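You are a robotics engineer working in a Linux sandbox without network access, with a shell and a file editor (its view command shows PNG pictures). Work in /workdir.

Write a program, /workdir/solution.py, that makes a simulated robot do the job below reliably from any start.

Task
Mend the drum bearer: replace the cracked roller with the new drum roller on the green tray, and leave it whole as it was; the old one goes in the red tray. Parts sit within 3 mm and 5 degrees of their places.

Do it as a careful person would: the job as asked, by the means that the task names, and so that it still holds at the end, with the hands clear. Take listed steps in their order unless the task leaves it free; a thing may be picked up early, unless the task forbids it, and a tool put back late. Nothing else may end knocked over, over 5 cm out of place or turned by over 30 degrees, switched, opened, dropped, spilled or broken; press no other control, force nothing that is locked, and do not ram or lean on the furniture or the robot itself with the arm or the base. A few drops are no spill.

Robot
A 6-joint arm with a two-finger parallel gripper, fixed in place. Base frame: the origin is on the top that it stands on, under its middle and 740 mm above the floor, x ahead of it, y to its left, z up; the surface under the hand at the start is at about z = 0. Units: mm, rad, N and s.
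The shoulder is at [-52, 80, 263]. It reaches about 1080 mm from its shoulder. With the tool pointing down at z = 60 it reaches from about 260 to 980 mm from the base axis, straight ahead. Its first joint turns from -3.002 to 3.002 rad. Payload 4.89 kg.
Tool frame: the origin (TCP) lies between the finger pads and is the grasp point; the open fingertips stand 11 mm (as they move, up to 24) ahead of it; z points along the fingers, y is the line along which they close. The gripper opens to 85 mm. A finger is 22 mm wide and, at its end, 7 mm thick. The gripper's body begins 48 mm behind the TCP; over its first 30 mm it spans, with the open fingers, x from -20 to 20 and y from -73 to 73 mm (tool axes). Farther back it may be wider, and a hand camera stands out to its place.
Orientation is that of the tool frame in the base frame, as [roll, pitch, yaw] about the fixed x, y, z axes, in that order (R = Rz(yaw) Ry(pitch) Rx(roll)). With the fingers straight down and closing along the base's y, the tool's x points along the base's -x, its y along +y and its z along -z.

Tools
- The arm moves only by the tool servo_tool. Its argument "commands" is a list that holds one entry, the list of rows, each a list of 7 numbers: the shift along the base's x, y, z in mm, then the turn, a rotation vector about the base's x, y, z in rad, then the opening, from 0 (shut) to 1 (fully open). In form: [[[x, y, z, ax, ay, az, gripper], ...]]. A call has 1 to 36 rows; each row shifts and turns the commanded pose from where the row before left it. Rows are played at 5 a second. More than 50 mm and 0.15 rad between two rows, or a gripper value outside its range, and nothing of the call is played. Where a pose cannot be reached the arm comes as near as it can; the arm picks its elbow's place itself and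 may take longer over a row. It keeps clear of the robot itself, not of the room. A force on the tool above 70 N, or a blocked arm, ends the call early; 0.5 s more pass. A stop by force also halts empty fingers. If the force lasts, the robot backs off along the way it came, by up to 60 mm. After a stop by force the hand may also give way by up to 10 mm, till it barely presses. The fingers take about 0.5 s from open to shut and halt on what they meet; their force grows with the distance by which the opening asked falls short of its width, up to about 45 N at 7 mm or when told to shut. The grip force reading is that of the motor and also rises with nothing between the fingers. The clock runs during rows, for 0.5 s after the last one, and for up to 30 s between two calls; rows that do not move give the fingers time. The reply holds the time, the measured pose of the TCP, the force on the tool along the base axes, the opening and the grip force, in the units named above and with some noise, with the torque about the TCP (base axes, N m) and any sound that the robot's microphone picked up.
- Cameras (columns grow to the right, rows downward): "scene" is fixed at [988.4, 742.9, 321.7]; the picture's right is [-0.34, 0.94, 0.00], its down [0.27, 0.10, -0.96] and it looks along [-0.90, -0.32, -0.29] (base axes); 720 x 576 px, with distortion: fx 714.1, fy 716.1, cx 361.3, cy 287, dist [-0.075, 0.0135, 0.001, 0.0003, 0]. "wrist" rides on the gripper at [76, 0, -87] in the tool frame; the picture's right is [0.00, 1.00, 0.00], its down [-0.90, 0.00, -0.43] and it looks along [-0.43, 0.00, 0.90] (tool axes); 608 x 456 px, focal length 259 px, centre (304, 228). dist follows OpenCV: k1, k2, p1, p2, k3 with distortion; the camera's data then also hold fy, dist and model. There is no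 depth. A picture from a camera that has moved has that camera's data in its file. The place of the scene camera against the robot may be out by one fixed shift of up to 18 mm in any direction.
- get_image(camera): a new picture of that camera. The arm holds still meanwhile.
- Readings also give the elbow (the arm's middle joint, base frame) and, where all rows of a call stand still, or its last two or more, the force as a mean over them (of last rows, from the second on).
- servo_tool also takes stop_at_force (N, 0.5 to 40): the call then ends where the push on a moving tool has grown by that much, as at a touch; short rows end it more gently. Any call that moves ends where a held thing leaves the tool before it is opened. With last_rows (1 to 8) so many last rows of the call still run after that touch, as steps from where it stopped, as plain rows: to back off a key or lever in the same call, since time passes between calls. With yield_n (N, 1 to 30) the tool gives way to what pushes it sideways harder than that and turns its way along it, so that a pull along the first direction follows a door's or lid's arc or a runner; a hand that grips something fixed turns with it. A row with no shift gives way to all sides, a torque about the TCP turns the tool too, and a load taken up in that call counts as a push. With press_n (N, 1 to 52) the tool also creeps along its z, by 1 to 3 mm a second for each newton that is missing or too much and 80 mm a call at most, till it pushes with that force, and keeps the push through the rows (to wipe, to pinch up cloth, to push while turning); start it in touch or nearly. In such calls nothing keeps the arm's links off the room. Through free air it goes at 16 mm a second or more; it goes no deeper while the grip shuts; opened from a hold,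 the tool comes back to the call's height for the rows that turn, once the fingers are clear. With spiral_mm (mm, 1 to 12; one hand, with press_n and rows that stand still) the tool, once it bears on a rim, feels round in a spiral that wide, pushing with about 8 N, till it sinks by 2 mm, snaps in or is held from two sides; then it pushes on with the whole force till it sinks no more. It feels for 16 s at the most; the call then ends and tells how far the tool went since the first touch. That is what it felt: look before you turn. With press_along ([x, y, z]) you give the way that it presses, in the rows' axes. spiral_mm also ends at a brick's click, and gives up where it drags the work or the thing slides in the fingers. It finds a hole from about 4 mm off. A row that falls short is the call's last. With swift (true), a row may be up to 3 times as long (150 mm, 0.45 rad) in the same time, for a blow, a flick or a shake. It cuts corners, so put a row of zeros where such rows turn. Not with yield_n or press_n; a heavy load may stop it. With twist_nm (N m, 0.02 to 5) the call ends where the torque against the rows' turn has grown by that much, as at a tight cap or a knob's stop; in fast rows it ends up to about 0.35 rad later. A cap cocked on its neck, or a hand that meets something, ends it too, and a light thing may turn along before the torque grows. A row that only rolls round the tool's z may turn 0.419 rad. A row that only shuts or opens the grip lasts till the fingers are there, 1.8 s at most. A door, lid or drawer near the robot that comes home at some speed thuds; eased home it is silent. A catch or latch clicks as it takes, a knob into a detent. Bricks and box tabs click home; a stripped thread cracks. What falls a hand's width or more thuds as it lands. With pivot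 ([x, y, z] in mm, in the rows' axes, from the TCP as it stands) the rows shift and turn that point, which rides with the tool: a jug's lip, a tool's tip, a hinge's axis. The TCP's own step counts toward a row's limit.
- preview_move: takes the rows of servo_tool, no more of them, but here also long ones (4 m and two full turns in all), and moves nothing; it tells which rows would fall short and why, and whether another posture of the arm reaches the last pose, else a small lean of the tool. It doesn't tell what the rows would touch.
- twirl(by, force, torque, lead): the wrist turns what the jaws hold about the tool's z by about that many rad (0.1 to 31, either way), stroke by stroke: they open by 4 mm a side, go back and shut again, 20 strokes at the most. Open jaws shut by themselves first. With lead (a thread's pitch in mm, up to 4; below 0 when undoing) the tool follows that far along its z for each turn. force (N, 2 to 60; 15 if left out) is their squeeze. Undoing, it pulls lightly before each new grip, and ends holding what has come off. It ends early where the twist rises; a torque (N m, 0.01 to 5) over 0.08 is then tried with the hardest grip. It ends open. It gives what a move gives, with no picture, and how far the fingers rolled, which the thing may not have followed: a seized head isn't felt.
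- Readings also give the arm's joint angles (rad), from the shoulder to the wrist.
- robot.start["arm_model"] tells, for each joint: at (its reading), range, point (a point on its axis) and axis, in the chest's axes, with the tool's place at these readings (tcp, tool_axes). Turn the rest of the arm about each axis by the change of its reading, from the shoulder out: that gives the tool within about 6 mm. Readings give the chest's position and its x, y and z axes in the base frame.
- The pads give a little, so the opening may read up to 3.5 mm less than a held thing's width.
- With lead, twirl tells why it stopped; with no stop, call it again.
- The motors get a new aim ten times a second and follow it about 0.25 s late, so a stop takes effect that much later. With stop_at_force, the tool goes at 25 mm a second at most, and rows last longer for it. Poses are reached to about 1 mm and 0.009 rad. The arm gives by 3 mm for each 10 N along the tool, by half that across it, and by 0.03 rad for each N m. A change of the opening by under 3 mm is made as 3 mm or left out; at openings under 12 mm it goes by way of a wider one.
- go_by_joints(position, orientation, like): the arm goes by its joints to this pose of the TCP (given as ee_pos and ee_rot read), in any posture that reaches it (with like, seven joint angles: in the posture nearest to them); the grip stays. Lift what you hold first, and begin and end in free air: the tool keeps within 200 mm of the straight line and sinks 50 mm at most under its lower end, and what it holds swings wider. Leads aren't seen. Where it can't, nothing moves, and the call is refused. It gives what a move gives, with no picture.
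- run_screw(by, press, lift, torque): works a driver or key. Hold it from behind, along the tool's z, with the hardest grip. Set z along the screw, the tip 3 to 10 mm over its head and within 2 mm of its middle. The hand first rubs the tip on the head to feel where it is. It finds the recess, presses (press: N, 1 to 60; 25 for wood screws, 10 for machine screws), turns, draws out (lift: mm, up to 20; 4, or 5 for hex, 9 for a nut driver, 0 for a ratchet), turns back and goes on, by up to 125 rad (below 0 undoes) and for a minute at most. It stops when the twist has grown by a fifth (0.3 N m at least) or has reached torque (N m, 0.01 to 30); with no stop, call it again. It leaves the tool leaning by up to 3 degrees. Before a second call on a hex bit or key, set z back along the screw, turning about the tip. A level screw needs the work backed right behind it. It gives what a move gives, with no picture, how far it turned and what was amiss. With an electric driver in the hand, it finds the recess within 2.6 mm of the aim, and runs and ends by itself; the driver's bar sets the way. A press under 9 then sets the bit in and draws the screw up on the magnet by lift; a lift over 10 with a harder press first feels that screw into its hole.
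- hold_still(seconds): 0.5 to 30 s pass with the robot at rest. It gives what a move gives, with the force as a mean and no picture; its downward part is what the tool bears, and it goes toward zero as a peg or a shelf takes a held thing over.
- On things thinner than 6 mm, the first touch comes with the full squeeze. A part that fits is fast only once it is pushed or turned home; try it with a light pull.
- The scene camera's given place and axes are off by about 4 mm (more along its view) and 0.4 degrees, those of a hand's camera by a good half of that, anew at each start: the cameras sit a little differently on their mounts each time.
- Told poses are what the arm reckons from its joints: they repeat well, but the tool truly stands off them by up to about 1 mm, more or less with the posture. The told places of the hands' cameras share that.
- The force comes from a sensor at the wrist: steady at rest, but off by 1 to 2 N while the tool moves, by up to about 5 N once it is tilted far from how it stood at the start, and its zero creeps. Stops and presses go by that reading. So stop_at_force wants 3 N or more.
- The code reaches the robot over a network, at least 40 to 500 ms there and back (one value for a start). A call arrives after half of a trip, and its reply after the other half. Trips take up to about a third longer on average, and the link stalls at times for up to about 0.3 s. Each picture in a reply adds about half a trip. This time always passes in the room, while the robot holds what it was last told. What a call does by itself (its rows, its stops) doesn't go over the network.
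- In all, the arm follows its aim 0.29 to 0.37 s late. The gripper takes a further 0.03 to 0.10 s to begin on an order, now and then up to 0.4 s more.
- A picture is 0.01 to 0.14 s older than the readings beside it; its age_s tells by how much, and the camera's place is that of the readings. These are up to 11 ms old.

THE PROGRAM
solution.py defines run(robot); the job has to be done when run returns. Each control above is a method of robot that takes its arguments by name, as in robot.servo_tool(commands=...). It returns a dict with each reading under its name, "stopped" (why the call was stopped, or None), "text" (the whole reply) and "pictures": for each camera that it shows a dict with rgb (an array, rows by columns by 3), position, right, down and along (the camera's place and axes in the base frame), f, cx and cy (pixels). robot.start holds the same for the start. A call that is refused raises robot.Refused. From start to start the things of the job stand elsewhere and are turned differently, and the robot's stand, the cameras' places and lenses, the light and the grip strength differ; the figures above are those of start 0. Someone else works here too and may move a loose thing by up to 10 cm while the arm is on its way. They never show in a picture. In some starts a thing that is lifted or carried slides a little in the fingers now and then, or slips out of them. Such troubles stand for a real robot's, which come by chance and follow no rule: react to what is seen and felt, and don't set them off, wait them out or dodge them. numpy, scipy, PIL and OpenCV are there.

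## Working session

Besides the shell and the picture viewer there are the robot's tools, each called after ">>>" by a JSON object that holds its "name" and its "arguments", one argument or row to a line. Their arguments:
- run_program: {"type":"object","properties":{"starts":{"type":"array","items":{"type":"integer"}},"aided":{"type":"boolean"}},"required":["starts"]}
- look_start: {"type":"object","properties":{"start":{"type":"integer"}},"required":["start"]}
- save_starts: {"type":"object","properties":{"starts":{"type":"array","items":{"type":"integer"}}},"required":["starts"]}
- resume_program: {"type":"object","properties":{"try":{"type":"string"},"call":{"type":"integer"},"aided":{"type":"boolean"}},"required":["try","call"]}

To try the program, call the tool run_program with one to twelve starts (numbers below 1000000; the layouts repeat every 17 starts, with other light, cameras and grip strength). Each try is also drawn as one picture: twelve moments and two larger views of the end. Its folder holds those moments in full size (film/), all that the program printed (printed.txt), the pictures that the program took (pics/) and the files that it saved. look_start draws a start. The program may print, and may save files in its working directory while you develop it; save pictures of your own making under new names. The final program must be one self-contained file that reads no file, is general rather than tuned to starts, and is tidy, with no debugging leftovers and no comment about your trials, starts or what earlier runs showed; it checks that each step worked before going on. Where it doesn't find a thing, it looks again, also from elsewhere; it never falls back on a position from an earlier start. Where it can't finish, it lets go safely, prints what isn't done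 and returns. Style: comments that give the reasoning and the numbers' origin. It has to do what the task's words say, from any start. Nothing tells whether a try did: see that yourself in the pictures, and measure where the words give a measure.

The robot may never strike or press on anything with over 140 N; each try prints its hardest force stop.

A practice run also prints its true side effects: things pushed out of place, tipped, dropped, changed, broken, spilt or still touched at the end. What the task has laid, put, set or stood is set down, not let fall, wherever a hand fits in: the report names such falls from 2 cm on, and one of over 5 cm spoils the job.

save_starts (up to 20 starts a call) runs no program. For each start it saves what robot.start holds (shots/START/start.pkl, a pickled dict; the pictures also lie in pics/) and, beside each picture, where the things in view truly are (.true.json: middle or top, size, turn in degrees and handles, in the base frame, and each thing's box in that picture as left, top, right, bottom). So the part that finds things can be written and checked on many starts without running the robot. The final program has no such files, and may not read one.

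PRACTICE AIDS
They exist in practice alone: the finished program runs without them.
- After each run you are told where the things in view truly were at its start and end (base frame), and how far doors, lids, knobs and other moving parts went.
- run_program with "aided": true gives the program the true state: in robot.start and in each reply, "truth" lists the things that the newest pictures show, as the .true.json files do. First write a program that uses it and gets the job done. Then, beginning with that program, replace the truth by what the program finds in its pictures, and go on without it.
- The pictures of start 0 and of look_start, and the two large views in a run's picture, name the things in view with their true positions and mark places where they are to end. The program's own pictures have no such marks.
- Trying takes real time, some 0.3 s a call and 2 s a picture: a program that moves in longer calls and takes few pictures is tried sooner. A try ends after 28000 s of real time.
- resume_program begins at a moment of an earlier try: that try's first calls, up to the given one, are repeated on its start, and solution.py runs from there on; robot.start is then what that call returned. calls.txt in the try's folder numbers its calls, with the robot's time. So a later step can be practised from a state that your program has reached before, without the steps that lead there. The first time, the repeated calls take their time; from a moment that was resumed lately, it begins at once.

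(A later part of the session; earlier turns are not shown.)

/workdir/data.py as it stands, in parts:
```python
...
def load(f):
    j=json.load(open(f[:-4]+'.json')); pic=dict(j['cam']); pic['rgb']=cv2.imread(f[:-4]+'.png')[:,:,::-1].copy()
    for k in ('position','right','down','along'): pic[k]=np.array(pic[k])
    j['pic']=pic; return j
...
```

View /workdir/runs/044_start48/film.png

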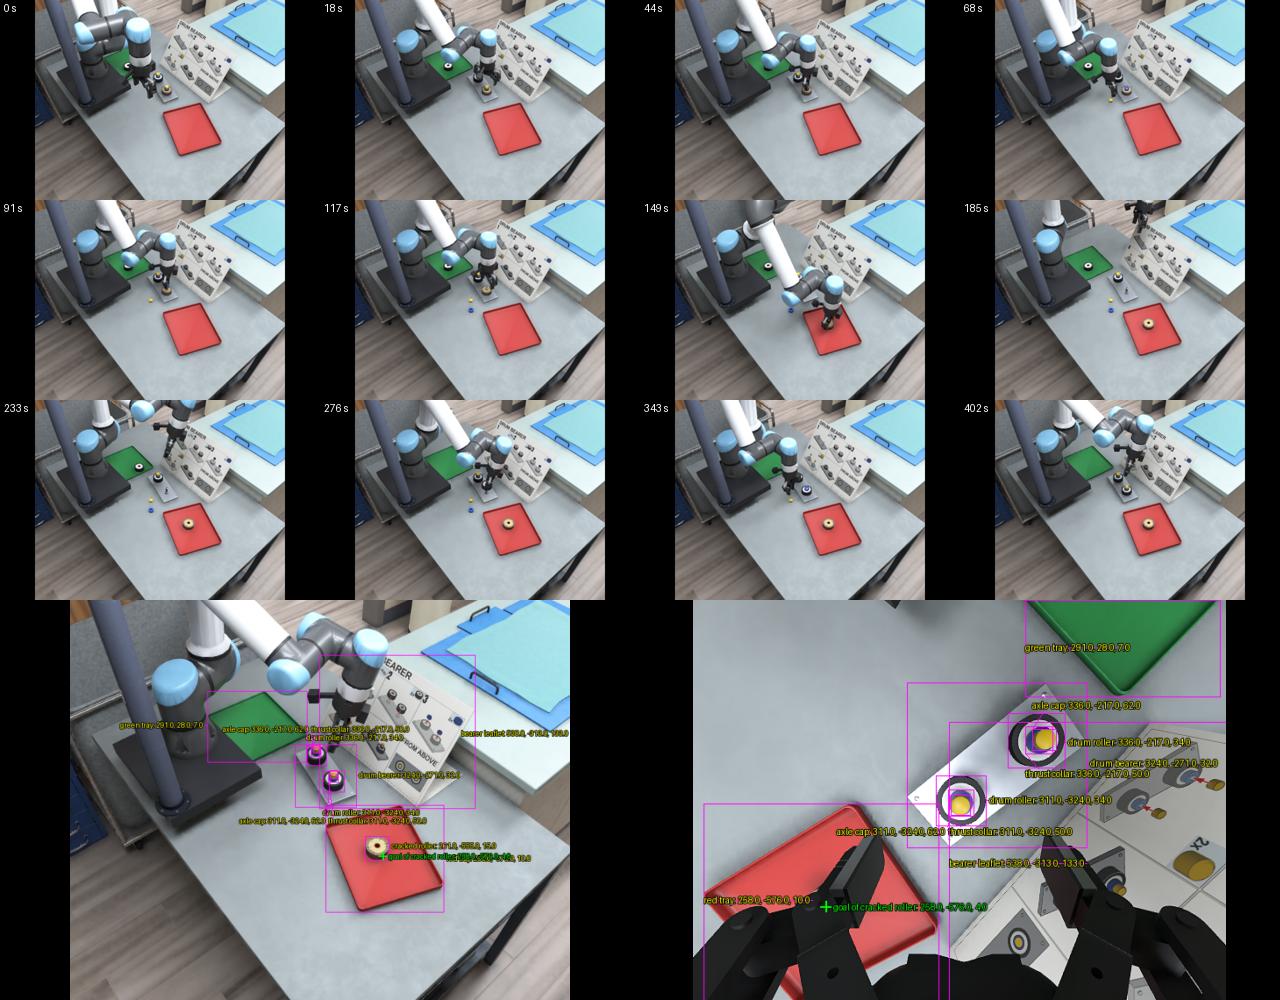

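```bash
cd /workdir && python3 -c "
import cv2,numpy as np
names=['001_scene','146_wrist','149_wrist','150_scene','154_wrist','157_wrist','165_wrist','168_wrist','202_wrist','211_wrist','214_wrist','220_wrist']
ims=[]
for n in names:
    im=cv2.resize(cv2.imread(f'runs/044_start48/pics/{n}.png'),(480,360))
    cv2.putText(im,n,(5,20),0,0.7,(0,255,255),2); ims.append(im)
cv2.imwrite('m48.png',np.vstack([np.hstack(ims[i:i+4]) for i in (0,4,8)]))
"; sed -n 140,225p runs/044_start48/calls.txt | cut -c1-150
```

```text
140 193.7 s get_image
141 196.3 s servo_tool
142 196.6 s get_image
143 197.3 s preview_move
144 197.5 s preview_move
145 197.7 s preview_move
146 197.9 s preview_move
147 198.1 s preview_move
148 198.3 s preview_move
149 198.5 s preview_move
150 198.7 s preview_move
151 198.9 s preview_move
152 199.2 s preview_move
153 199.4 s preview_move
154 199.6 s preview_move
155 199.8 s preview_move
156 200.0 s preview_move
157 200.2 s preview_move
158 200.4 s preview_move
159 200.6 s preview_move
160 200.8 s preview_move
161 201.0 s preview_move
162 201.2 s preview_move
163 201.4 s preview_move
164 201.6 s preview_move
165 201.8 s preview_move
166 202.0 s preview_move
167 202.2 s preview_move
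168 202.4 s preview_move
169 202.6 s preview_move
170 202.8 s preview_move
171 203.0 s preview_move
172 203.2 s preview_move
173 203.4 s preview_move
174 204.9 s servo_tool
175 206.6 s servo_tool
176 206.8 s get_image
177 208.7 s servo_tool
178 210.4 s servo_tool
179 211.6 s servo_tool
180 214.1 s servo_tool
181 214.3 s preview_move
182 214.5 s preview_move
183 217.0 s servo_tool
184 217.2 s get_image
185 219.8 s servo_tool
186 220.0 s get_image
187 221.5 s preview_move
188 221.7 s preview_move
189 221.9 s preview_move
190 222.1 s preview_move
191 224.8 s servo_tool
192 225.0 s get_image
193 227.6 s servo_tool
194 227.8 s get_image
195 230.7 s servo_tool
196 233.0 s servo_tool
197 233.2 s preview_move
198 235.3 s servo_tool
199 237.4 s servo_tool
200 237.6 s get_image
201 237.9 s preview_move
202 239.6 s servo_tool
203 239.8 s get_image
204 242.5 s servo_tool
205 244.8 s servo_tool
206 247.1 s servo_tool
207 247.3 s preview_move
208 247.5 s preview_move
209 251.2 s servo_tool
210 251.4 s get_image
211 254.0 s servo_tool
212 254.2 s get_image
213 254.9 s preview_move
214 255.2 s preview_move
215 255.3 s preview_move
216 255.6 s preview_move
217 255.8 s preview_move
218 256.0 s preview_move
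219 259.2 s servo_tool
220 260.9 s servo_tool
221 261.1 s get_image
222 265.0 s servo_tool
223 266.4 s servo_tool
224 268.9 s servo_tool
225 270.8 s servo_tool
```

View /workdir/m48.png

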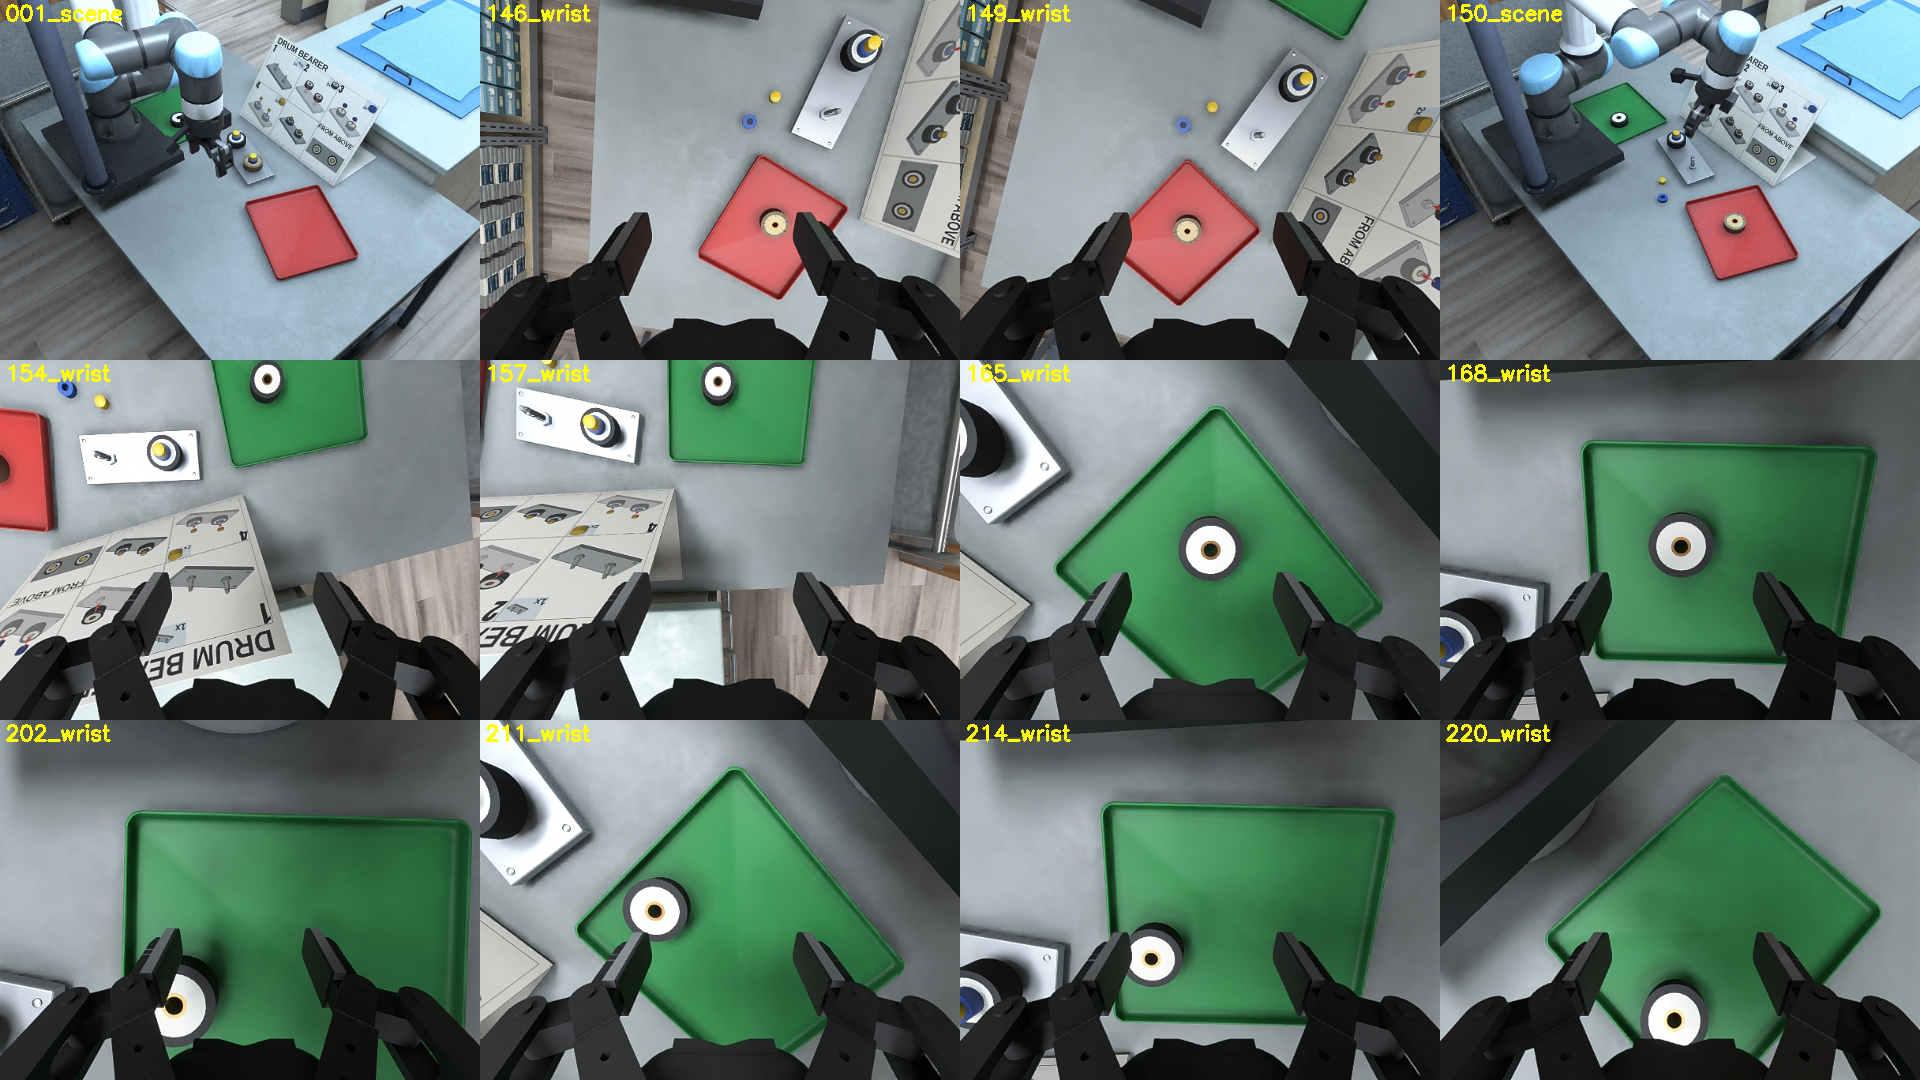

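```bash
cd /workdir && grep -n "is not where it was" -B45 -A45 solution.py | sed -n 1,150p; sed -n 108,142p runs/044_start48/calls.txt | cut -c1-120
```

```text
977-    def close_views(self, place, turns):
978-        """Views of a place with the hand turned so, or by half of that where the arm is cramped."""
979-        place = FIRST_JOINT + max(gap(place, FIRST_JOINT), 220) * heading(azimuth(place))
980-        ways = ([over(place, LOOK, share * turn, lean) for turn in turns] for share in (1, 0.5) for lean in LEANS)
981-        return self.look_from(next(filter(self.arm.reaches, ways), []))
982-
983-    def look_closely(self, part, turns):
984-        """Measure a part from two sides where it was last seen; None if it isn't there."""
985-        self.come_down()
986-        self.arm.opening = FULLY_OPEN
987-        for _ in range(3):
988-            place = self.last_seen[part]
989-            views = self.close_views(place, turns)
990-            if not views:
991-                return None
992-            body = self.sight(part, views, [place, Cylinder.seated(part, self.axle).centre])
993-            # What is high up is on the bearer, and if that has been moved it may be the twin's part.
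994-            on_bearer = gap(place, self.axle) < 60 or (body and body.underside > TRAY_RIM)
995-            if on_bearer and not self.bearer_in_place(views, [p for p in self.on_axle if p is not part]):
996-                self.last_seen[part] = place
997-                self.find_bearer()
998-                continue
999-            if body is None:
1000-                return None
1001-            if gap(body.centre, place) < 40:
1002-                return self.way_up(body, views) if part is CAP else body
1003-        return None
1004-
1005-    def way_up(self, cap, views):
1006-        """Only the cap's two ends differ.  On its side it has to be looked at end on."""
1007-        def all_views():
1008-            yield from views
1009-            for turn in sorted((turn_for(cap.centre, cap.slope + side) for side in (0, np.pi)), key=abs):
1010-                # From 50 mm beyond its end the camera sees that end at 0.6 rad.
1011-                yield from self.close_views(cap.centre[:2] + 50 * heading(inward(cap.centre) + turn), [turn])
1012-
1013-        return next(filter(None, (closed_end_up(view.behind(self.others(CAP)), cap) for view in all_views())), cap)
1014-
1015-    def locate(self, part):
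1016-        """Measure a part; if it isn't where it was, look from other sides, then from above."""
1017-        def nearby():
1018-            return self.look_closely(part, (0.8, 0.0)) or self.look_closely(part, (-0.8, -1.6))
1019-
1020-        if body := nearby():
1021-            return body
1022:        print(f"The {part.name} is not where it was; searching.")
1023-        near = self.last_seen[part]
1024-        return self.search(part.name, lambda views: self.sight(part, views) and nearby(),
1025-                           lambda view: sorted(view.sightings(part, part.height / 2), key=lambda p: gap(p, near)), near)
1026-
1027-    # ---- where there is room
1028-
1029-    def hand_room(self, pose, body):
1030-        """The least distance from the open hand to anything higher than what the part rests on."""
1031-        points = hand_outline(pose, span(body, pose.yaw) + FINGER_PLAY)
1032-        things = [(np.linalg.norm(points[:, :2] - other.centre[:2], axis=1) - other.part.radius,
1033-                   other.centre[2] + other.part.height / 2) for other in self.others(body.part)]
1034-        things += [(np.array([abs(depth_in(tray, point)) - 6 for point in points]), TRAY_RIM)
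1035-                   for tray in self.trays.values()]
1036-        things += [(np.linalg.norm(points[:, :2] - bump[:2], axis=1) - 10, bump[2]) for bump in self.bumps]
1037-        things.append((self.plate.distance(points), PLATE_TOP))
1038-        if not self.is_on_axle(body):
1039-            # The axle's foot is 20 mm wide.
1040-            things.append((np.linalg.norm(points[:, :2] - self.axle, axis=1) - 10, AXLE_TOP))
1041-        return min(np.maximum(beside, points[:, 2] - top).min() for beside, top in things if top > body.underside + 4)
1042-
1043-    def free_spots(self, part):
1044-        """Places on the table with room for the open hand, the best first."""
1045-        places, plate = self.table.places, self.plate
1046-        good = plate.distance(places) > 55
1047-        for other in self.others(part):
1048-            good &= np.linalg.norm(places - other.centre[:2], axis=1) > other.part.radius + 55
1049-        # Best is near the axle, roomy, away from the leaflet, and far enough
1050-        # from the base for the hand to lean either way.
1051-        cost = (np.linalg.norm(places - self.axle, axis=1) - np.minimum(self.table.room, 110)
1052-                + np.maximum(0, 80 - (places - plate.centre[:2]) @ heading(self.table.open_side))
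1053-                + np.maximum(0, 400 - np.linalg.norm(places - FIRST_JOINT, axis=1)))
1054-        while good.any():
1055-            spot = places[good][cost[good].argmin()]
1056-            yield spot
1057-            good &= np.linalg.norm(places - spot, axis=1) > 40
1058-
1059-    # ---- picking up
1060-
1061-    def plan_grasp(self, body, goal):
1062-        """A grasp with room for the hand, from which it can also reach goal = (place, level).
1063-
1064-        Returns the part, with the end that is to come up, and the hand's yaw, lean and shift aside.
1065-        """
1066-        leans = LEANS
1067-        if UPRIGHT < body.tilt < np.pi - UPRIGHT:
108 160.0 s preview_move
109 160.2 s preview_move
110 160.4 s preview_move
111 160.6 s preview_move
112 160.8 s preview_move
113 161.0 s preview_move
114 161.2 s preview_move
115 161.4 s preview_move
116 161.6 s preview_move
117 161.8 s preview_move
118 164.1 s servo_tool
119 166.4 s servo_tool
120 166.6 s preview_move
121 168.9 s servo_tool
122 169.1 s get_image
123 169.4 s preview_move
124 171.1 s servo_tool
125 171.3 s get_image
126 174.9 s get_image
127 175.3 s preview_move
128 177.6 s servo_tool
129 179.9 s servo_tool
130 180.1 s get_image
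131 180.4 s preview_move
132 182.1 s servo_tool
133 182.3 s get_image
134 184.9 s servo_tool
135 186.9 s servo_tool
136 189.2 s servo_tool
137 189.4 s preview_move
138 189.6 s preview_move
139 193.5 s servo_tool
140 193.7 s get_image
141 196.3 s servo_tool
142 196.6 s get_image
```

```bash
cd /workdir && grep -n "def survey" -A75 solution.py | head -130; grep -n "^def \|^    def \|^class " solution.py
```

```text
939:    def survey(self):
940-        """Find the bearer, the red tray and the new roller before anything is taken apart."""
941-        for _ in range(3):
942-            try:
943-                views = self.find_bearer()
944-                self.calibrate(views)
945-                break
946-            except Mishap as mishap:
947-                print(f"Survey: {mishap}; looking again.")
948-                self.arm.move(raised(self.arm.pose, 10))
949-        else:
950-            raise Unfinished("the bearer could not be measured")
951-        views = [view.mounted(self.mount) for view in views]
952-        self.table = Table(views, self.plate)
953-        if not self.sight(NEW_ROLLER, views):
954-            self.search(NEW_ROLLER.name, lambda views: self.sight(NEW_ROLLER, views),
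955-                        lambda view: tray_hints(view, "green"))
956-        if "red" not in self.trays:
957-            self.find_red_tray()
958-
959-    # ---- finding a part
960-
961-    def believable(self, body, score):
962-        """Could a part be here?  Off the known table and trays the fit has to be very good."""
963-        on_bearer = self.plate.distance(body.centre) < 20
964-        if gap(body.centre, self.twin) < 15 or not -6 < body.underside < (CARRY if on_bearer else TRAY_RIM):
965-            return False
966-        known = self.table.covers(body.centre) or any(depth_in(tray, body.centre) > -10 for tray in self.trays.values())
967-        return score > (CONFIRMED if known else CERTAIN)
968-
969-    def sight(self, part, views, places=()):
970-        """The part as these views show it, or None."""
971-        self.note_trays(views)
972-        body = measure(part, [view.behind(self.others(part)) for view in views], places, self.believable)
973-        if body:
974-            self.last_seen[part] = body.centre
975-        return body
976-
977-    def close_views(self, place, turns):
978-        """Views of a place with the hand turned so, or by half of that where the arm is cramped."""
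979-        place = FIRST_JOINT + max(gap(place, FIRST_JOINT), 220) * heading(azimuth(place))
980-        ways = ([over(place, LOOK, share * turn, lean) for turn in turns] for share in (1, 0.5) for lean in LEANS)
981-        return self.look_from(next(filter(self.arm.reaches, ways), []))
982-
983-    def look_closely(self, part, turns):
984-        """Measure a part from two sides where it was last seen; None if it isn't there."""
985-        self.come_down()
986-        self.arm.opening = FULLY_OPEN
987-        for _ in range(3):
988-            place = self.last_seen[part]
989-            views = self.close_views(place, turns)
990-            if not views:
991-                return None
992-            body = self.sight(part, views, [place, Cylinder.seated(part, self.axle).centre])
993-            # What is high up is on the bearer, and if that has been moved it may be the twin's part.
994-            on_bearer = gap(place, self.axle) < 60 or (body and body.underside > TRAY_RIM)
995-            if on_bearer and not self.bearer_in_place(views, [p for p in self.on_axle if p is not part]):
996-                self.last_seen[part] = place
997-                self.find_bearer()
998-                continue
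999-            if body is None:
1000-                return None
1001-            if gap(body.centre, place) < 40:
1002-                return self.way_up(body, views) if part is CAP else body
1003-        return None
1004-
1005-    def way_up(self, cap, views):
1006-        """Only the cap's two ends differ.  On its side it has to be looked at end on."""
1007-        def all_views():
1008-            yield from views
1009-            for turn in sorted((turn_for(cap.centre, cap.slope + side) for side in (0, np.pi)), key=abs):
1010-                # From 50 mm beyond its end the camera sees that end at 0.6 rad.
1011-                yield from self.close_views(cap.centre[:2] + 50 * heading(inward(cap.centre) + turn), [turn])
1012-
1013-        return next(filter(None, (closed_end_up(view.behind(self.others(CAP)), cap) for view in all_views())), cap)
1014-
45:def unit(vector):
49:def heading(angle):
53:def gap(a, b):
63:class View:
66:    def __init__(self, picture, covers=()):
93:    def mounted(self, error):
100:    def behind(self, bodies):
106:    def project(self, points):
113:    def ray(self, pixel):
117:    def on_level(self, pixel, z):
124:    def shows(self, pixels, margin=2):
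129:    def sample(image, pixels):
133:    def mask(self, colour):
149:    def patches(self, colour):
156:    def sightings(self, part, z):
179:class Cylinder:
182:    def __init__(self, part, centre, axis=UP):
191:    def seated(cls, part, axle, lift=0.0):
195:    def tilt(self):
199:    def slope(self):
204:    def underside(self):
208:    def flipped(self):
211:    def place(self, points):
214:    def edges(self, view):
239:    def hides(self, eye, points):
252:class Plate:
255:    def __init__(self, axle, other_axle, lift=0.0):
260:    def place(self, points):
263:    def edges(self, view):
270:    def distance(self, places):
279:def match(view, body, covers, reach):
317:def match_all(scene, reach):
322:def misfits(scene, matches):
328:def support(scene):
335:def fit(scene_at, start, spread, reaches=(8, 4, 2, 2)):
357:def stack(axle, parts=(NEW_ROLLER, COLLAR, CAP), lift=0.0):
361:def fit_part(views, guess, spread, tilt_spread, reaches):
363:    def posed(values):
371:def fit_held(view, guess, closing):
375:    def posed(values):
390:def looks_cracked(view, roller):
396:def closed_end_up(view, cap):
413:def sight_stacks(view):
420:def fit_bearer(views, axle, twin, parts, height_spread=0.3):
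422:    def axles(values):
425:    def scene_at(values):
434:def sight_bearer(views, parts):
451:def sight_tray(view, colour):
462:def middle_of(outline):
467:def tray_hints(view, colour):
472:def depth_in(outline, place):
477:def measure(part, views, places, believable):
484:    def attempts(guesses):
490:    def seen_at(z):
500:class Table:
507:    def __init__(self, views, plate):
527:    def covers(self, place):
533:class Mishap(Exception):
537:class Unfinished(Exception):
552:def attitude(yaw, lean):
556:def azimuth(place):
560:def inward(place):
565:def wrap(angle):
569:def untwisted(place, yaw, limit=np.pi):
575:def turn_for(place, yaw):
580:def over(place, z, turn=0.0, lean=0.0):
584:def raised(pose, by):
588:def at_least(pose, z):
592:def rows_between(start, goal, step, turn, start_attitude):
601:def fingertip(width):
606:def hand_outline(pose, width):
616:class Fingers:
619:    def __init__(self, pose, width):
622:    def hides(self, eye, points):
636:class Arm:
639:    def __init__(self, robot):
646:    def pose(self):
652:    def push(self):
656:    def send(self, rows, openings=None, **options):
668:    def play(self, rows, touch=None):
674:    def shift(self, z, step, touch=None):
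679:    def feel_down(self, depth, touch=4):
683:    def rows_to(self, goal, step):
687:    def move(self, goal, step=40.0):
696:    def ease_down(self, goal):
710:    def reaches(self, poses):
716:    def set_fingers(self, opening):
734:def span(body, yaw):
740:def grasp_pose(body, yaw, lean, aside):
752:class Hold:
755:    def __init__(self, body, pose):
764:    def body(self, pose):
768:    def pose(self, place, underside, turn=0.0, lean=None):
775:class Job:
776:    def __init__(self, robot):
788:    def plate(self):
791:    def others(self, part):
796:    def is_on_axle(self, body):
799:    def is_threaded(self):
806:    def look(self):
810:    def look_from(self, poses):
817:    def climb(self):
826:    def way_round(self, angle, radius):
832:    def come_down(self):
839:    def look_from_above(self, place):
851:    def search(self, what, examine, hints, near=None):
873:    def note_bearer(self, axle, twin):
878:    def find_bearer(self):
890:    def calibrate(self, views):
913:    def bearer_in_place(self, views, parts):
922:    def note_trays(self, views):
931:    def find_red_tray(self, near=None):
939:    def survey(self):
961:    def believable(self, body, score):
969:    def sight(self, part, views, places=()):
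977:    def close_views(self, place, turns):
983:    def look_closely(self, part, turns):
1005:    def way_up(self, cap, views):
1015:    def locate(self, part):
1029:    def hand_room(self, pose, body):
1043:    def free_spots(self, part):
1061:    def plan_grasp(self, body, goal):
1102:    def pick(self, body, goal=None):
1144:    def pull_cap(self):
1157:    def lift(self):
1167:    def check_hold(self, view):
1185:    def release(self):
1196:    def lay(self, place, level, turn=0.0):
1206:    def put_aside(self):
1229:    def lay_in_red_tray(self):
1247:    def line_up(self):
1262:    def slide_on(self):
1288:    def press_cap(self):
1306:    def recover(self):
1320:    def bring(self, part, goal, put, is_there, laid=False):
1347:    def park(self, part):
1350:    def scrap_old_roller(self, laid=False):
1354:    def mount_part(self, part, laid=False):
1360:    def mount_cap(self):
1369:    def finish(self):
1375:def run(robot):
```

```bash
cd /workdir && python3 -c "
import cv2,numpy as np,json
names=['000_wrist','004_wrist','008_wrist','014_wrist','018_wrist','022_wrist','101_wrist','110_wrist','112_wrist','121_wrist','124_wrist','146_wrist']
ims=[]
for n in names:
    im=cv2.resize(cv2.imread(f'runs/044_start48/pics/{n}.png'),(480,360))
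    cv2.putText(im,n,(5,20),0,0.7,(0,255,255),2); ims.append(im)
    print(n, json.load(open(f'runs/044_start48/pics/{n}.json')).get('position'))
cv2.imwrite('m48b.png',np.vstack([np.hstack(ims[i:i+4]) for i in (0,4,8)]))
"; sed -n 80,108p runs/044_start48/calls.txt | cut -c1-100; sed -n 477,498p solution.py; sed -n 851,872p solution.py
```

```text
000_wrist [-7.1, -456.9, 415.5]
004_wrist [260.9, -355.3, 424.5]
008_wrist [339.7, -299.7, 425.3]
014_wrist [293.2, -297.0, 222.0]
018_wrist [243.3, -352.1, 199.0]
022_wrist [358.0, -262.7, 197.9]
101_wrist [265.2, -264.7, 160.4]
110_wrist [187.1, -472.6, 191.1]
112_wrist [236.0, -484.7, 192.0]
121_wrist [192.3, -523.6, 188.0]
124_wrist [235.6, -483.4, 187.8]
146_wrist [124.4, -404.6, 424.3]
80 122.3 s servo_tool
81 123.8 s servo_tool
82 124.0 s get_image
83 127.8 s servo_tool
84 129.3 s servo_tool
85 130.8 s servo_tool
86 134.1 s servo_tool
87 135.3 s servo_tool
88 137.8 s servo_tool
89 138.0 s get_image
90 139.7 s servo_tool
91 139.9 s get_image
92 141.3 s servo_tool
93 143.0 s servo_tool
94 149.2 s servo_tool
95 150.7 s servo_tool
96 152.6 s servo_tool
97 152.8 s preview_move
98 155.2 s servo_tool
99 155.4 s get_image
100 158.1 s servo_tool
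101 158.3 s get_image
102 158.8 s preview_move
103 159.0 s preview_move
104 159.2 s preview_move
105 159.4 s preview_move
106 159.6 s preview_move
107 159.8 s preview_move
108 160.0 s preview_move
def measure(part, views, places, believable):
    """The part's pose in two or more views, or None.

    Starts from the given places and from every patch of the part's colour:
    upright first, and on its side if that doesn't fit well.
    believable(body, support) has the last word on each fit.
    """
    def attempts(guesses):
        fits = [fit_part(views, guess, [12, 12, 12], 0.3, (10, 5, 2, 2)) for guess in guesses]
        return [(body if body.axis[2] >= 0 else body.flipped(), score) for body, score in fits
                if believable(body, score)
                and (not part.disc or any(looks_cracked(view, body) for view in views) == (part is OLD_ROLLER))]

    def seen_at(z):
        return [place for view in views for place in view.sightings(part, z)]

    fits = attempts(Cylinder(part, place) for place in [*places, *seen_at(part.height / 2 + TRAY_FLOOR)])
    if not any(score > 0.9 and body.tilt < UPRIGHT for body, score in fits):
        fits += attempts(Cylinder(part, place, [*heading(angle), rise]) for place in seen_at(part.radius + 2)
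                         for angle in np.arange(6) * np.pi / 3 for rise in (0.1, 1.0))
    return max(fits, key=lambda f: f[1], default=[None])[0]

    def search(self, what, examine, hints, near=None):
        """Look from above until examine(views) finds something, and return that.

        First near the given place, then where hints(view) point in the scene
        camera's picture, and at last along an arc round the base.
        """
        def lookouts():
            if near is not None:
                yield near
            yield from hints(View(self.robot.get_image(camera="scene")["pictures"]["scene"]))[:3]
            middle = self.robot.start["ee_pos"] if self.axle is None else self.axle
            for swing, radius in ((0, 460), (0.5, 460), (0.3, 700), (-0.3, 700), (-0.5, 460), (-1, 500), (1, 500)):
                yield FIRST_JOINT + radius * heading(azimuth(middle) + swing)

        for place in lookouts():
            views = self.look_from_above(place)
            if len(views) == 2 and (found := examine(views)):
                return found
        raise Unfinished(f"the {what} is nowhere to be seen")

    # ---- the bearer and the trays
```

View /workdir/m48b.png

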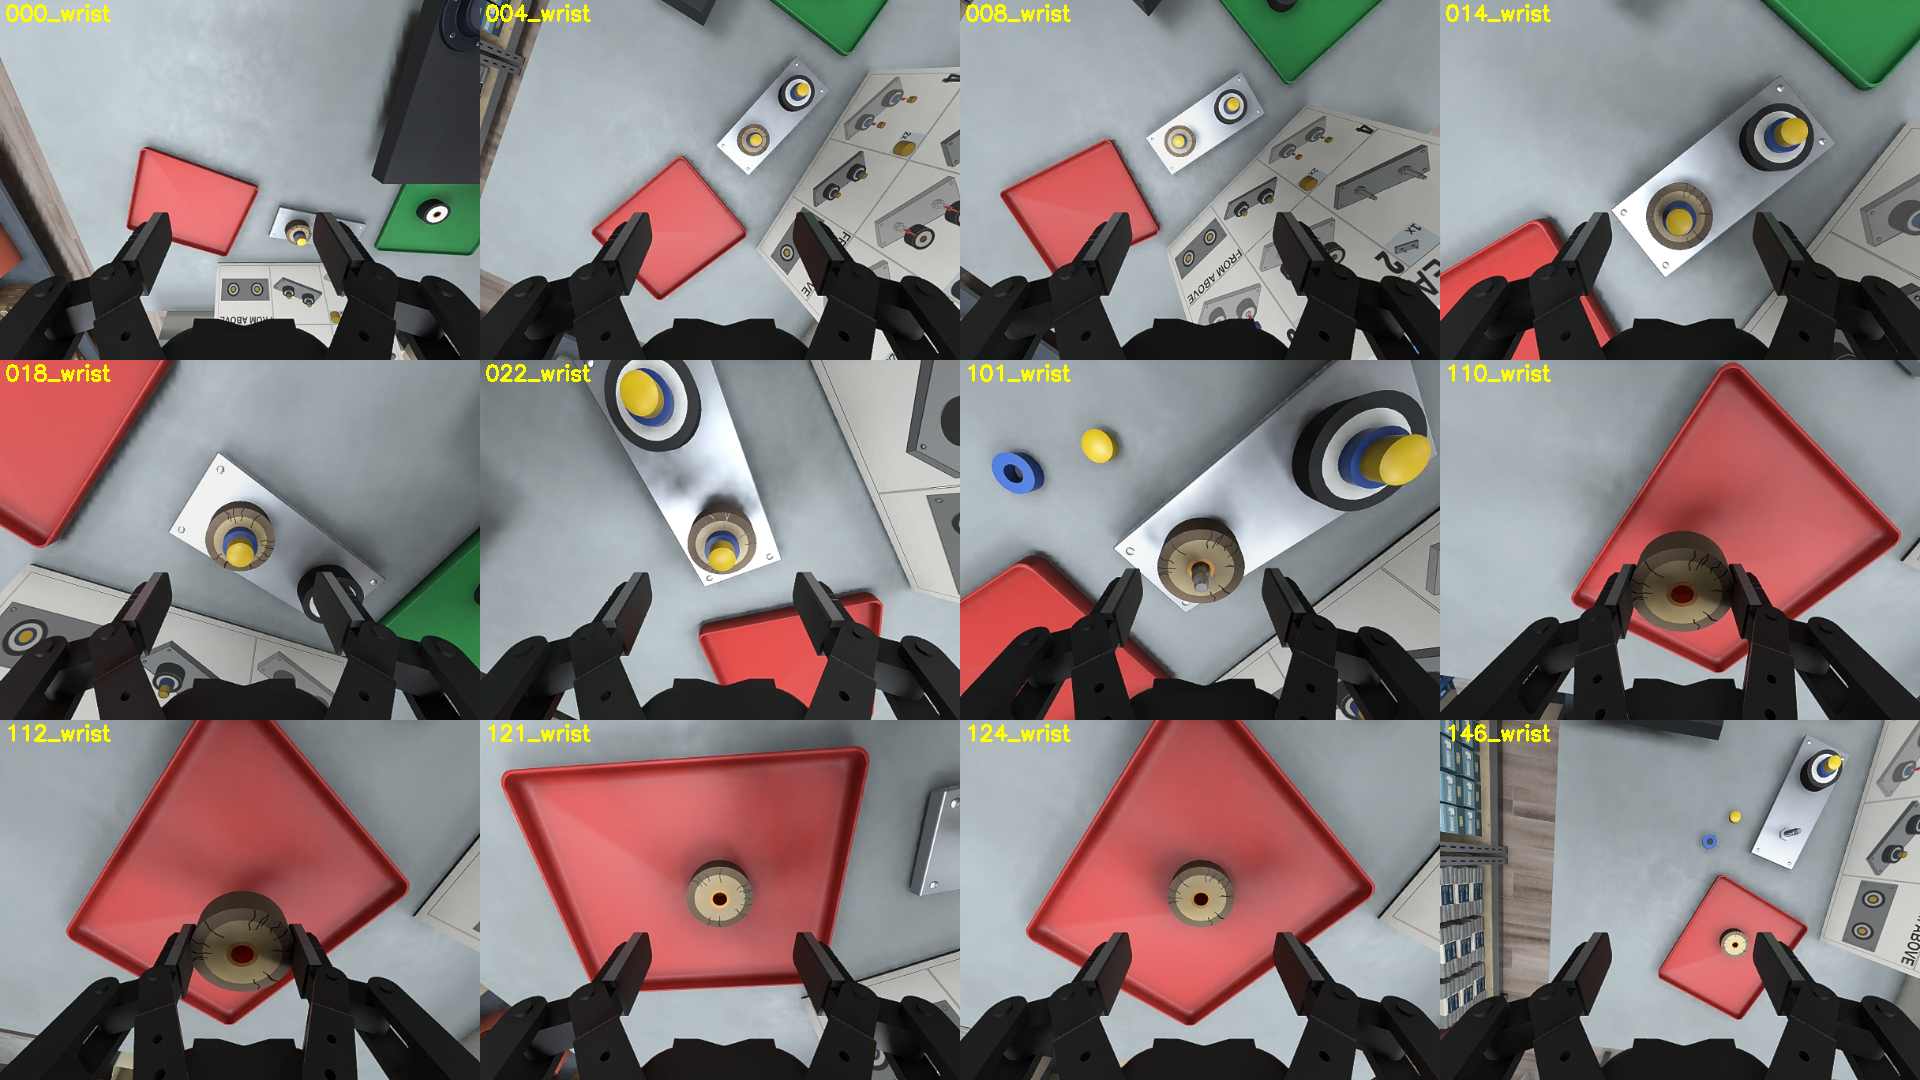

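```bash
cd /workdir && ls; cat build.sh; sed -n 1,178p solution.py
```

```text
__pycache__
aided1.py
aided2.py
aided3.py
build.sh
cal.pkl
col.py
crop.py
data.py
dbg.py
dbg2.py
e5.py
e6.py
e7.py
e8.py
ed.py
exp1.py
exp10.py
exp2.py
exp3.py
exp4.py
exp5.py
exp6.py
exp7.py
exp8.py
exp9.py
final.py
final_v5.py
final_v6.py
geo.py
inj1.py
inj2.py
inj3.py
inj4.py
lg.sh
m48.png
m48b.png
mont.py
p1_old.py
p1_v2.bak
p1_vision.py
p1_vision_v3.bak
p2_arm.py
p2_arm_v3.bak
p2_v2.bak
p3_job.py
p3_job_v3.bak
p3_v2.bak
pics
res1.py
res2.py
runs
shots
solution.py
start0
t1.py
t10.py
t11.py
t2.py
t3.py
t4.py
t5.py
t6.py
t7.py
t8.py
t9.py
v
x1.py
#!/bin/bash
# build.sh [extra files...]  -> solution.py ; final.py is always the clean one
cd /workdir; cat p1_vision.py p2_arm.py p3_job.py > final.py; cat final.py "$@" > solution.py; python -m py_compile solution.py && wc -l final.py
"""Replace the cracked roller of the drum bearer with the new one.

Each axle carries, from below, a roller, a thrust collar and a snap-on cap.
The program takes cap and collar off the cracked roller's axle and parks them
on the table, lays the cracked roller in the red tray, and builds the axle up
again with the new roller.

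All four parts are plain cylinders of known size, so they are measured by
fitting their outlines to the edges in the hand camera's pictures.  Every move
of a part runs in one loop: look where it is, stop if that is its place,
otherwise fetch it and look again.  That loop also deals with a part that was
shifted by someone else or has slipped from the fingers.

Units are mm, rad and N in the robot's base frame; the table is at z = 0.
"""
import copy
import re
from collections import namedtuple

import cv2
import numpy as np
from scipy import ndimage
from scipy.spatial.transform import Rotation

# ---------------------------------------------------------------- the things

# Sizes as measured on the parts.  `seat` is the height of the underside when
# the part sits on its axle, `disc` the radius of a roller's light face inside
# the tyre, `colour` the key by which View finds the part.  The cap's height is
# that of its wall; the shallow dome on top hardly shows in its outline.
Part = namedtuple("Part", "name radius height seat disc colour")
CAP = Part("axle cap", 10.0, 12.7, 55.0, None, "yellow")
COLLAR = Part("thrust collar", 14.0, 10.0, 45.0, None, "blue")
OLD_ROLLER = Part("cracked roller", 29.0, 22.0, 23.0, 22.1, "brown")
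NEW_ROLLER = Part("new roller", 29.0, 22.0, 23.0, 22.1, "black")

AXLE_SPACING = 110.0
AXLE_TOP, CAP_TOP = 64.0, 69.0
PLATE_LENGTH, PLATE_WIDTH, PLATE_TOP = 220.0, 90.0, 12.0
TRAY_FLOOR, TRAY_RIM = 4.0, 20.0
UP = np.array([0.0, 0.0, 1.0])
UPRIGHT = 0.14      # a part that lies flat measures up to 0.08 rad of tilt


def unit(vector):
    return vector / np.linalg.norm(vector, axis=-1, keepdims=True)


def heading(angle):
    return np.stack([np.cos(angle), np.sin(angle)], axis=-1)


def gap(a, b):
    """Distance between two places, seen from above."""
    return float(np.hypot(a[0] - b[0], a[1] - b[1]))


# ------------------------------------------------------------------ pictures

COLOURS = ("yellow", "blue", "red", "green")


class View:
    """One picture with its camera, in colours that make the table (1, 1, 1)."""

    def __init__(self, picture, covers=()):
        self.covers = list(covers)          # what stands between the camera and the scene
        self.told_origin = np.array(picture["position"], float)
        self.told_axes = np.array([picture[k] for k in ("right", "down", "along")], float)
        self.origin, self.axes = self.told_origin, self.told_axes
        self.focal = np.array([picture["f"], picture.get("fy", picture["f"])], float)
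        self.middle = np.array([picture["cx"], picture["cy"]], float)
        # Only k1 matters: the other terms shift the picture's corner by 2 px.
        self.bend = float(picture["dist"][0]) if "dist" in picture else 0.0

        # A blur of 0.8 px calms the grain.  Most of the nearly grey pixels
        # that are neither black nor burnt out show the table; dividing by
        # them removes the camera's colour cast and exposure.
        rgb = cv2.GaussianBlur(np.asarray(picture["rgb"], np.float32), (0, 0), 0.8)
        some = rgb[::4, ::4].reshape(-1, 3)
        level = some.mean(axis=1)
        grey = (level > 60) & (level < 245) & (np.ptp(some, axis=1) < 0.3 * level)
        rgb /= np.median(some[grey], axis=0) if grey.sum() > 200 else 170.0
        self.planes = r, g, b = cv2.split(rgb)
        # A colour's share is its lead over the other channels divided by the
        # brightness, so shade hardly changes it.  The 0.15 keeps the grain in
        # black from counting as colour.
        total = r + g + b + 0.15
        self.layers = {"yellow": (np.minimum(r, g) - b) / total, "blue": (b - np.maximum(r, g)) / total,
                       "red": (r - np.maximum(g, b)) / total, "green": (g - np.maximum(r, b)) / total,
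                       "light": rgb.max(axis=2), "dark": -rgb.max(axis=2)}

    def mounted(self, error):
        """This view with the camera shifted and turned by `error` (own axes)."""
        view = copy.copy(self)
        view.origin = self.told_origin + error[:3] @ self.told_axes
        view.axes = Rotation.from_rotvec(error[3:]).as_matrix() @ self.told_axes
        return view

    def behind(self, bodies):
        """This view with more things known to be in the way."""
        view = copy.copy(self)
        view.covers = self.covers + bodies
        return view

    def project(self, points):
        seen = (points - self.origin) @ self.axes.T
        flat = seen[..., :2] / np.maximum(seen[..., 2:], 1.0)
        if self.bend:
            flat = flat * (1 + self.bend * np.minimum((flat ** 2).sum(-1, keepdims=True), 1.0))
        return flat * self.focal + self.middle

    def ray(self, pixel):
        flat = (np.asarray(pixel) - self.middle) / self.focal
        return unit(np.append(flat / (1 + self.bend * (flat @ flat)), 1.0) @ self.axes)

    def on_level(self, pixel, z):
        """Where the pixel's ray meets the height z; None if it never does."""
        ray = self.ray(pixel)
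        if ray[2] > -0.05:
            return None
        return self.origin + ray * (z - self.origin[2]) / ray[2]

    def shows(self, pixels, margin=2):
        rows, columns = self.planes[0].shape
        return np.all((pixels >= margin) & (pixels < [columns - 1 - margin, rows - 1 - margin]), axis=-1)

    @staticmethod
    def sample(image, pixels):
        return ndimage.map_coordinates(np.asarray(image, np.float32), [pixels[..., 1], pixels[..., 0]],
                                       order=1, mode="nearest")

    def mask(self, colour):
        """The pixels of one colour.

        Cap, collar and trays have shares of 0.15 to 0.35 of their colours, the
        cracked roller 0.04 to 0.12 of yellow; the new tyre is grey and a third
        as light as the table.
        """
        share = {name: self.layers[name] for name in COLOURS}
        if colour == "brown":
            return (share["yellow"] > 0.022) & (share["red"] > 0) & (share["red"] < 0.17)
        if colour == "black":
            return (self.layers["light"] < 0.55) & (np.max(list(share.values()), axis=0) < 0.05)
        if colour == "yellow":
            return (share["yellow"] > 0.125) & (share["red"] < 0.12) & (share["green"] < 0.03)
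        return share[colour] > 0.1

    def patches(self, colour):
        """Convex outlines of the connected patches of a colour, largest first."""
        mask = cv2.morphologyEx(self.mask(colour).astype(np.uint8), cv2.MORPH_OPEN, np.ones((2, 2), np.uint8))
        contours, _ = cv2.findContours(mask, cv2.RETR_EXTERNAL, cv2.CHAIN_APPROX_SIMPLE)
        hulls = [cv2.convexHull(contour) for contour in contours]
        return sorted((h for h in hulls if cv2.contourArea(h) > 12), key=cv2.contourArea, reverse=True)

    def sightings(self, part, z):
        """Places at height z where a patch has the part's colour and about its size."""
        places = []
        for hull in self.patches(part.colour):
            moments = cv2.moments(hull)
            place = self.on_level(np.array([moments["m10"], moments["m01"]]) / moments["m00"], z)
            if place is not None:
                # From any side the cylinder covers about as much as a ball of its radius.
                sight = place - self.origin
                slant = unit(sight) @ self.axes[2]
                radius = np.sqrt(moments["m00"] / np.pi * slant ** 3) * np.linalg.norm(sight) / self.focal[0]
                if 0.55 < radius / part.radius < 1.6:
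                    places.append(place)
        return places


# ------------------------------------------------------- fitting to the edges

# An edge of a body as a camera sees it: points and tangents in the body's own
# frame, and the layer that is higher on its inner side (None: either way).
Edge = namedtuple("Edge", "points tangents layer")
```

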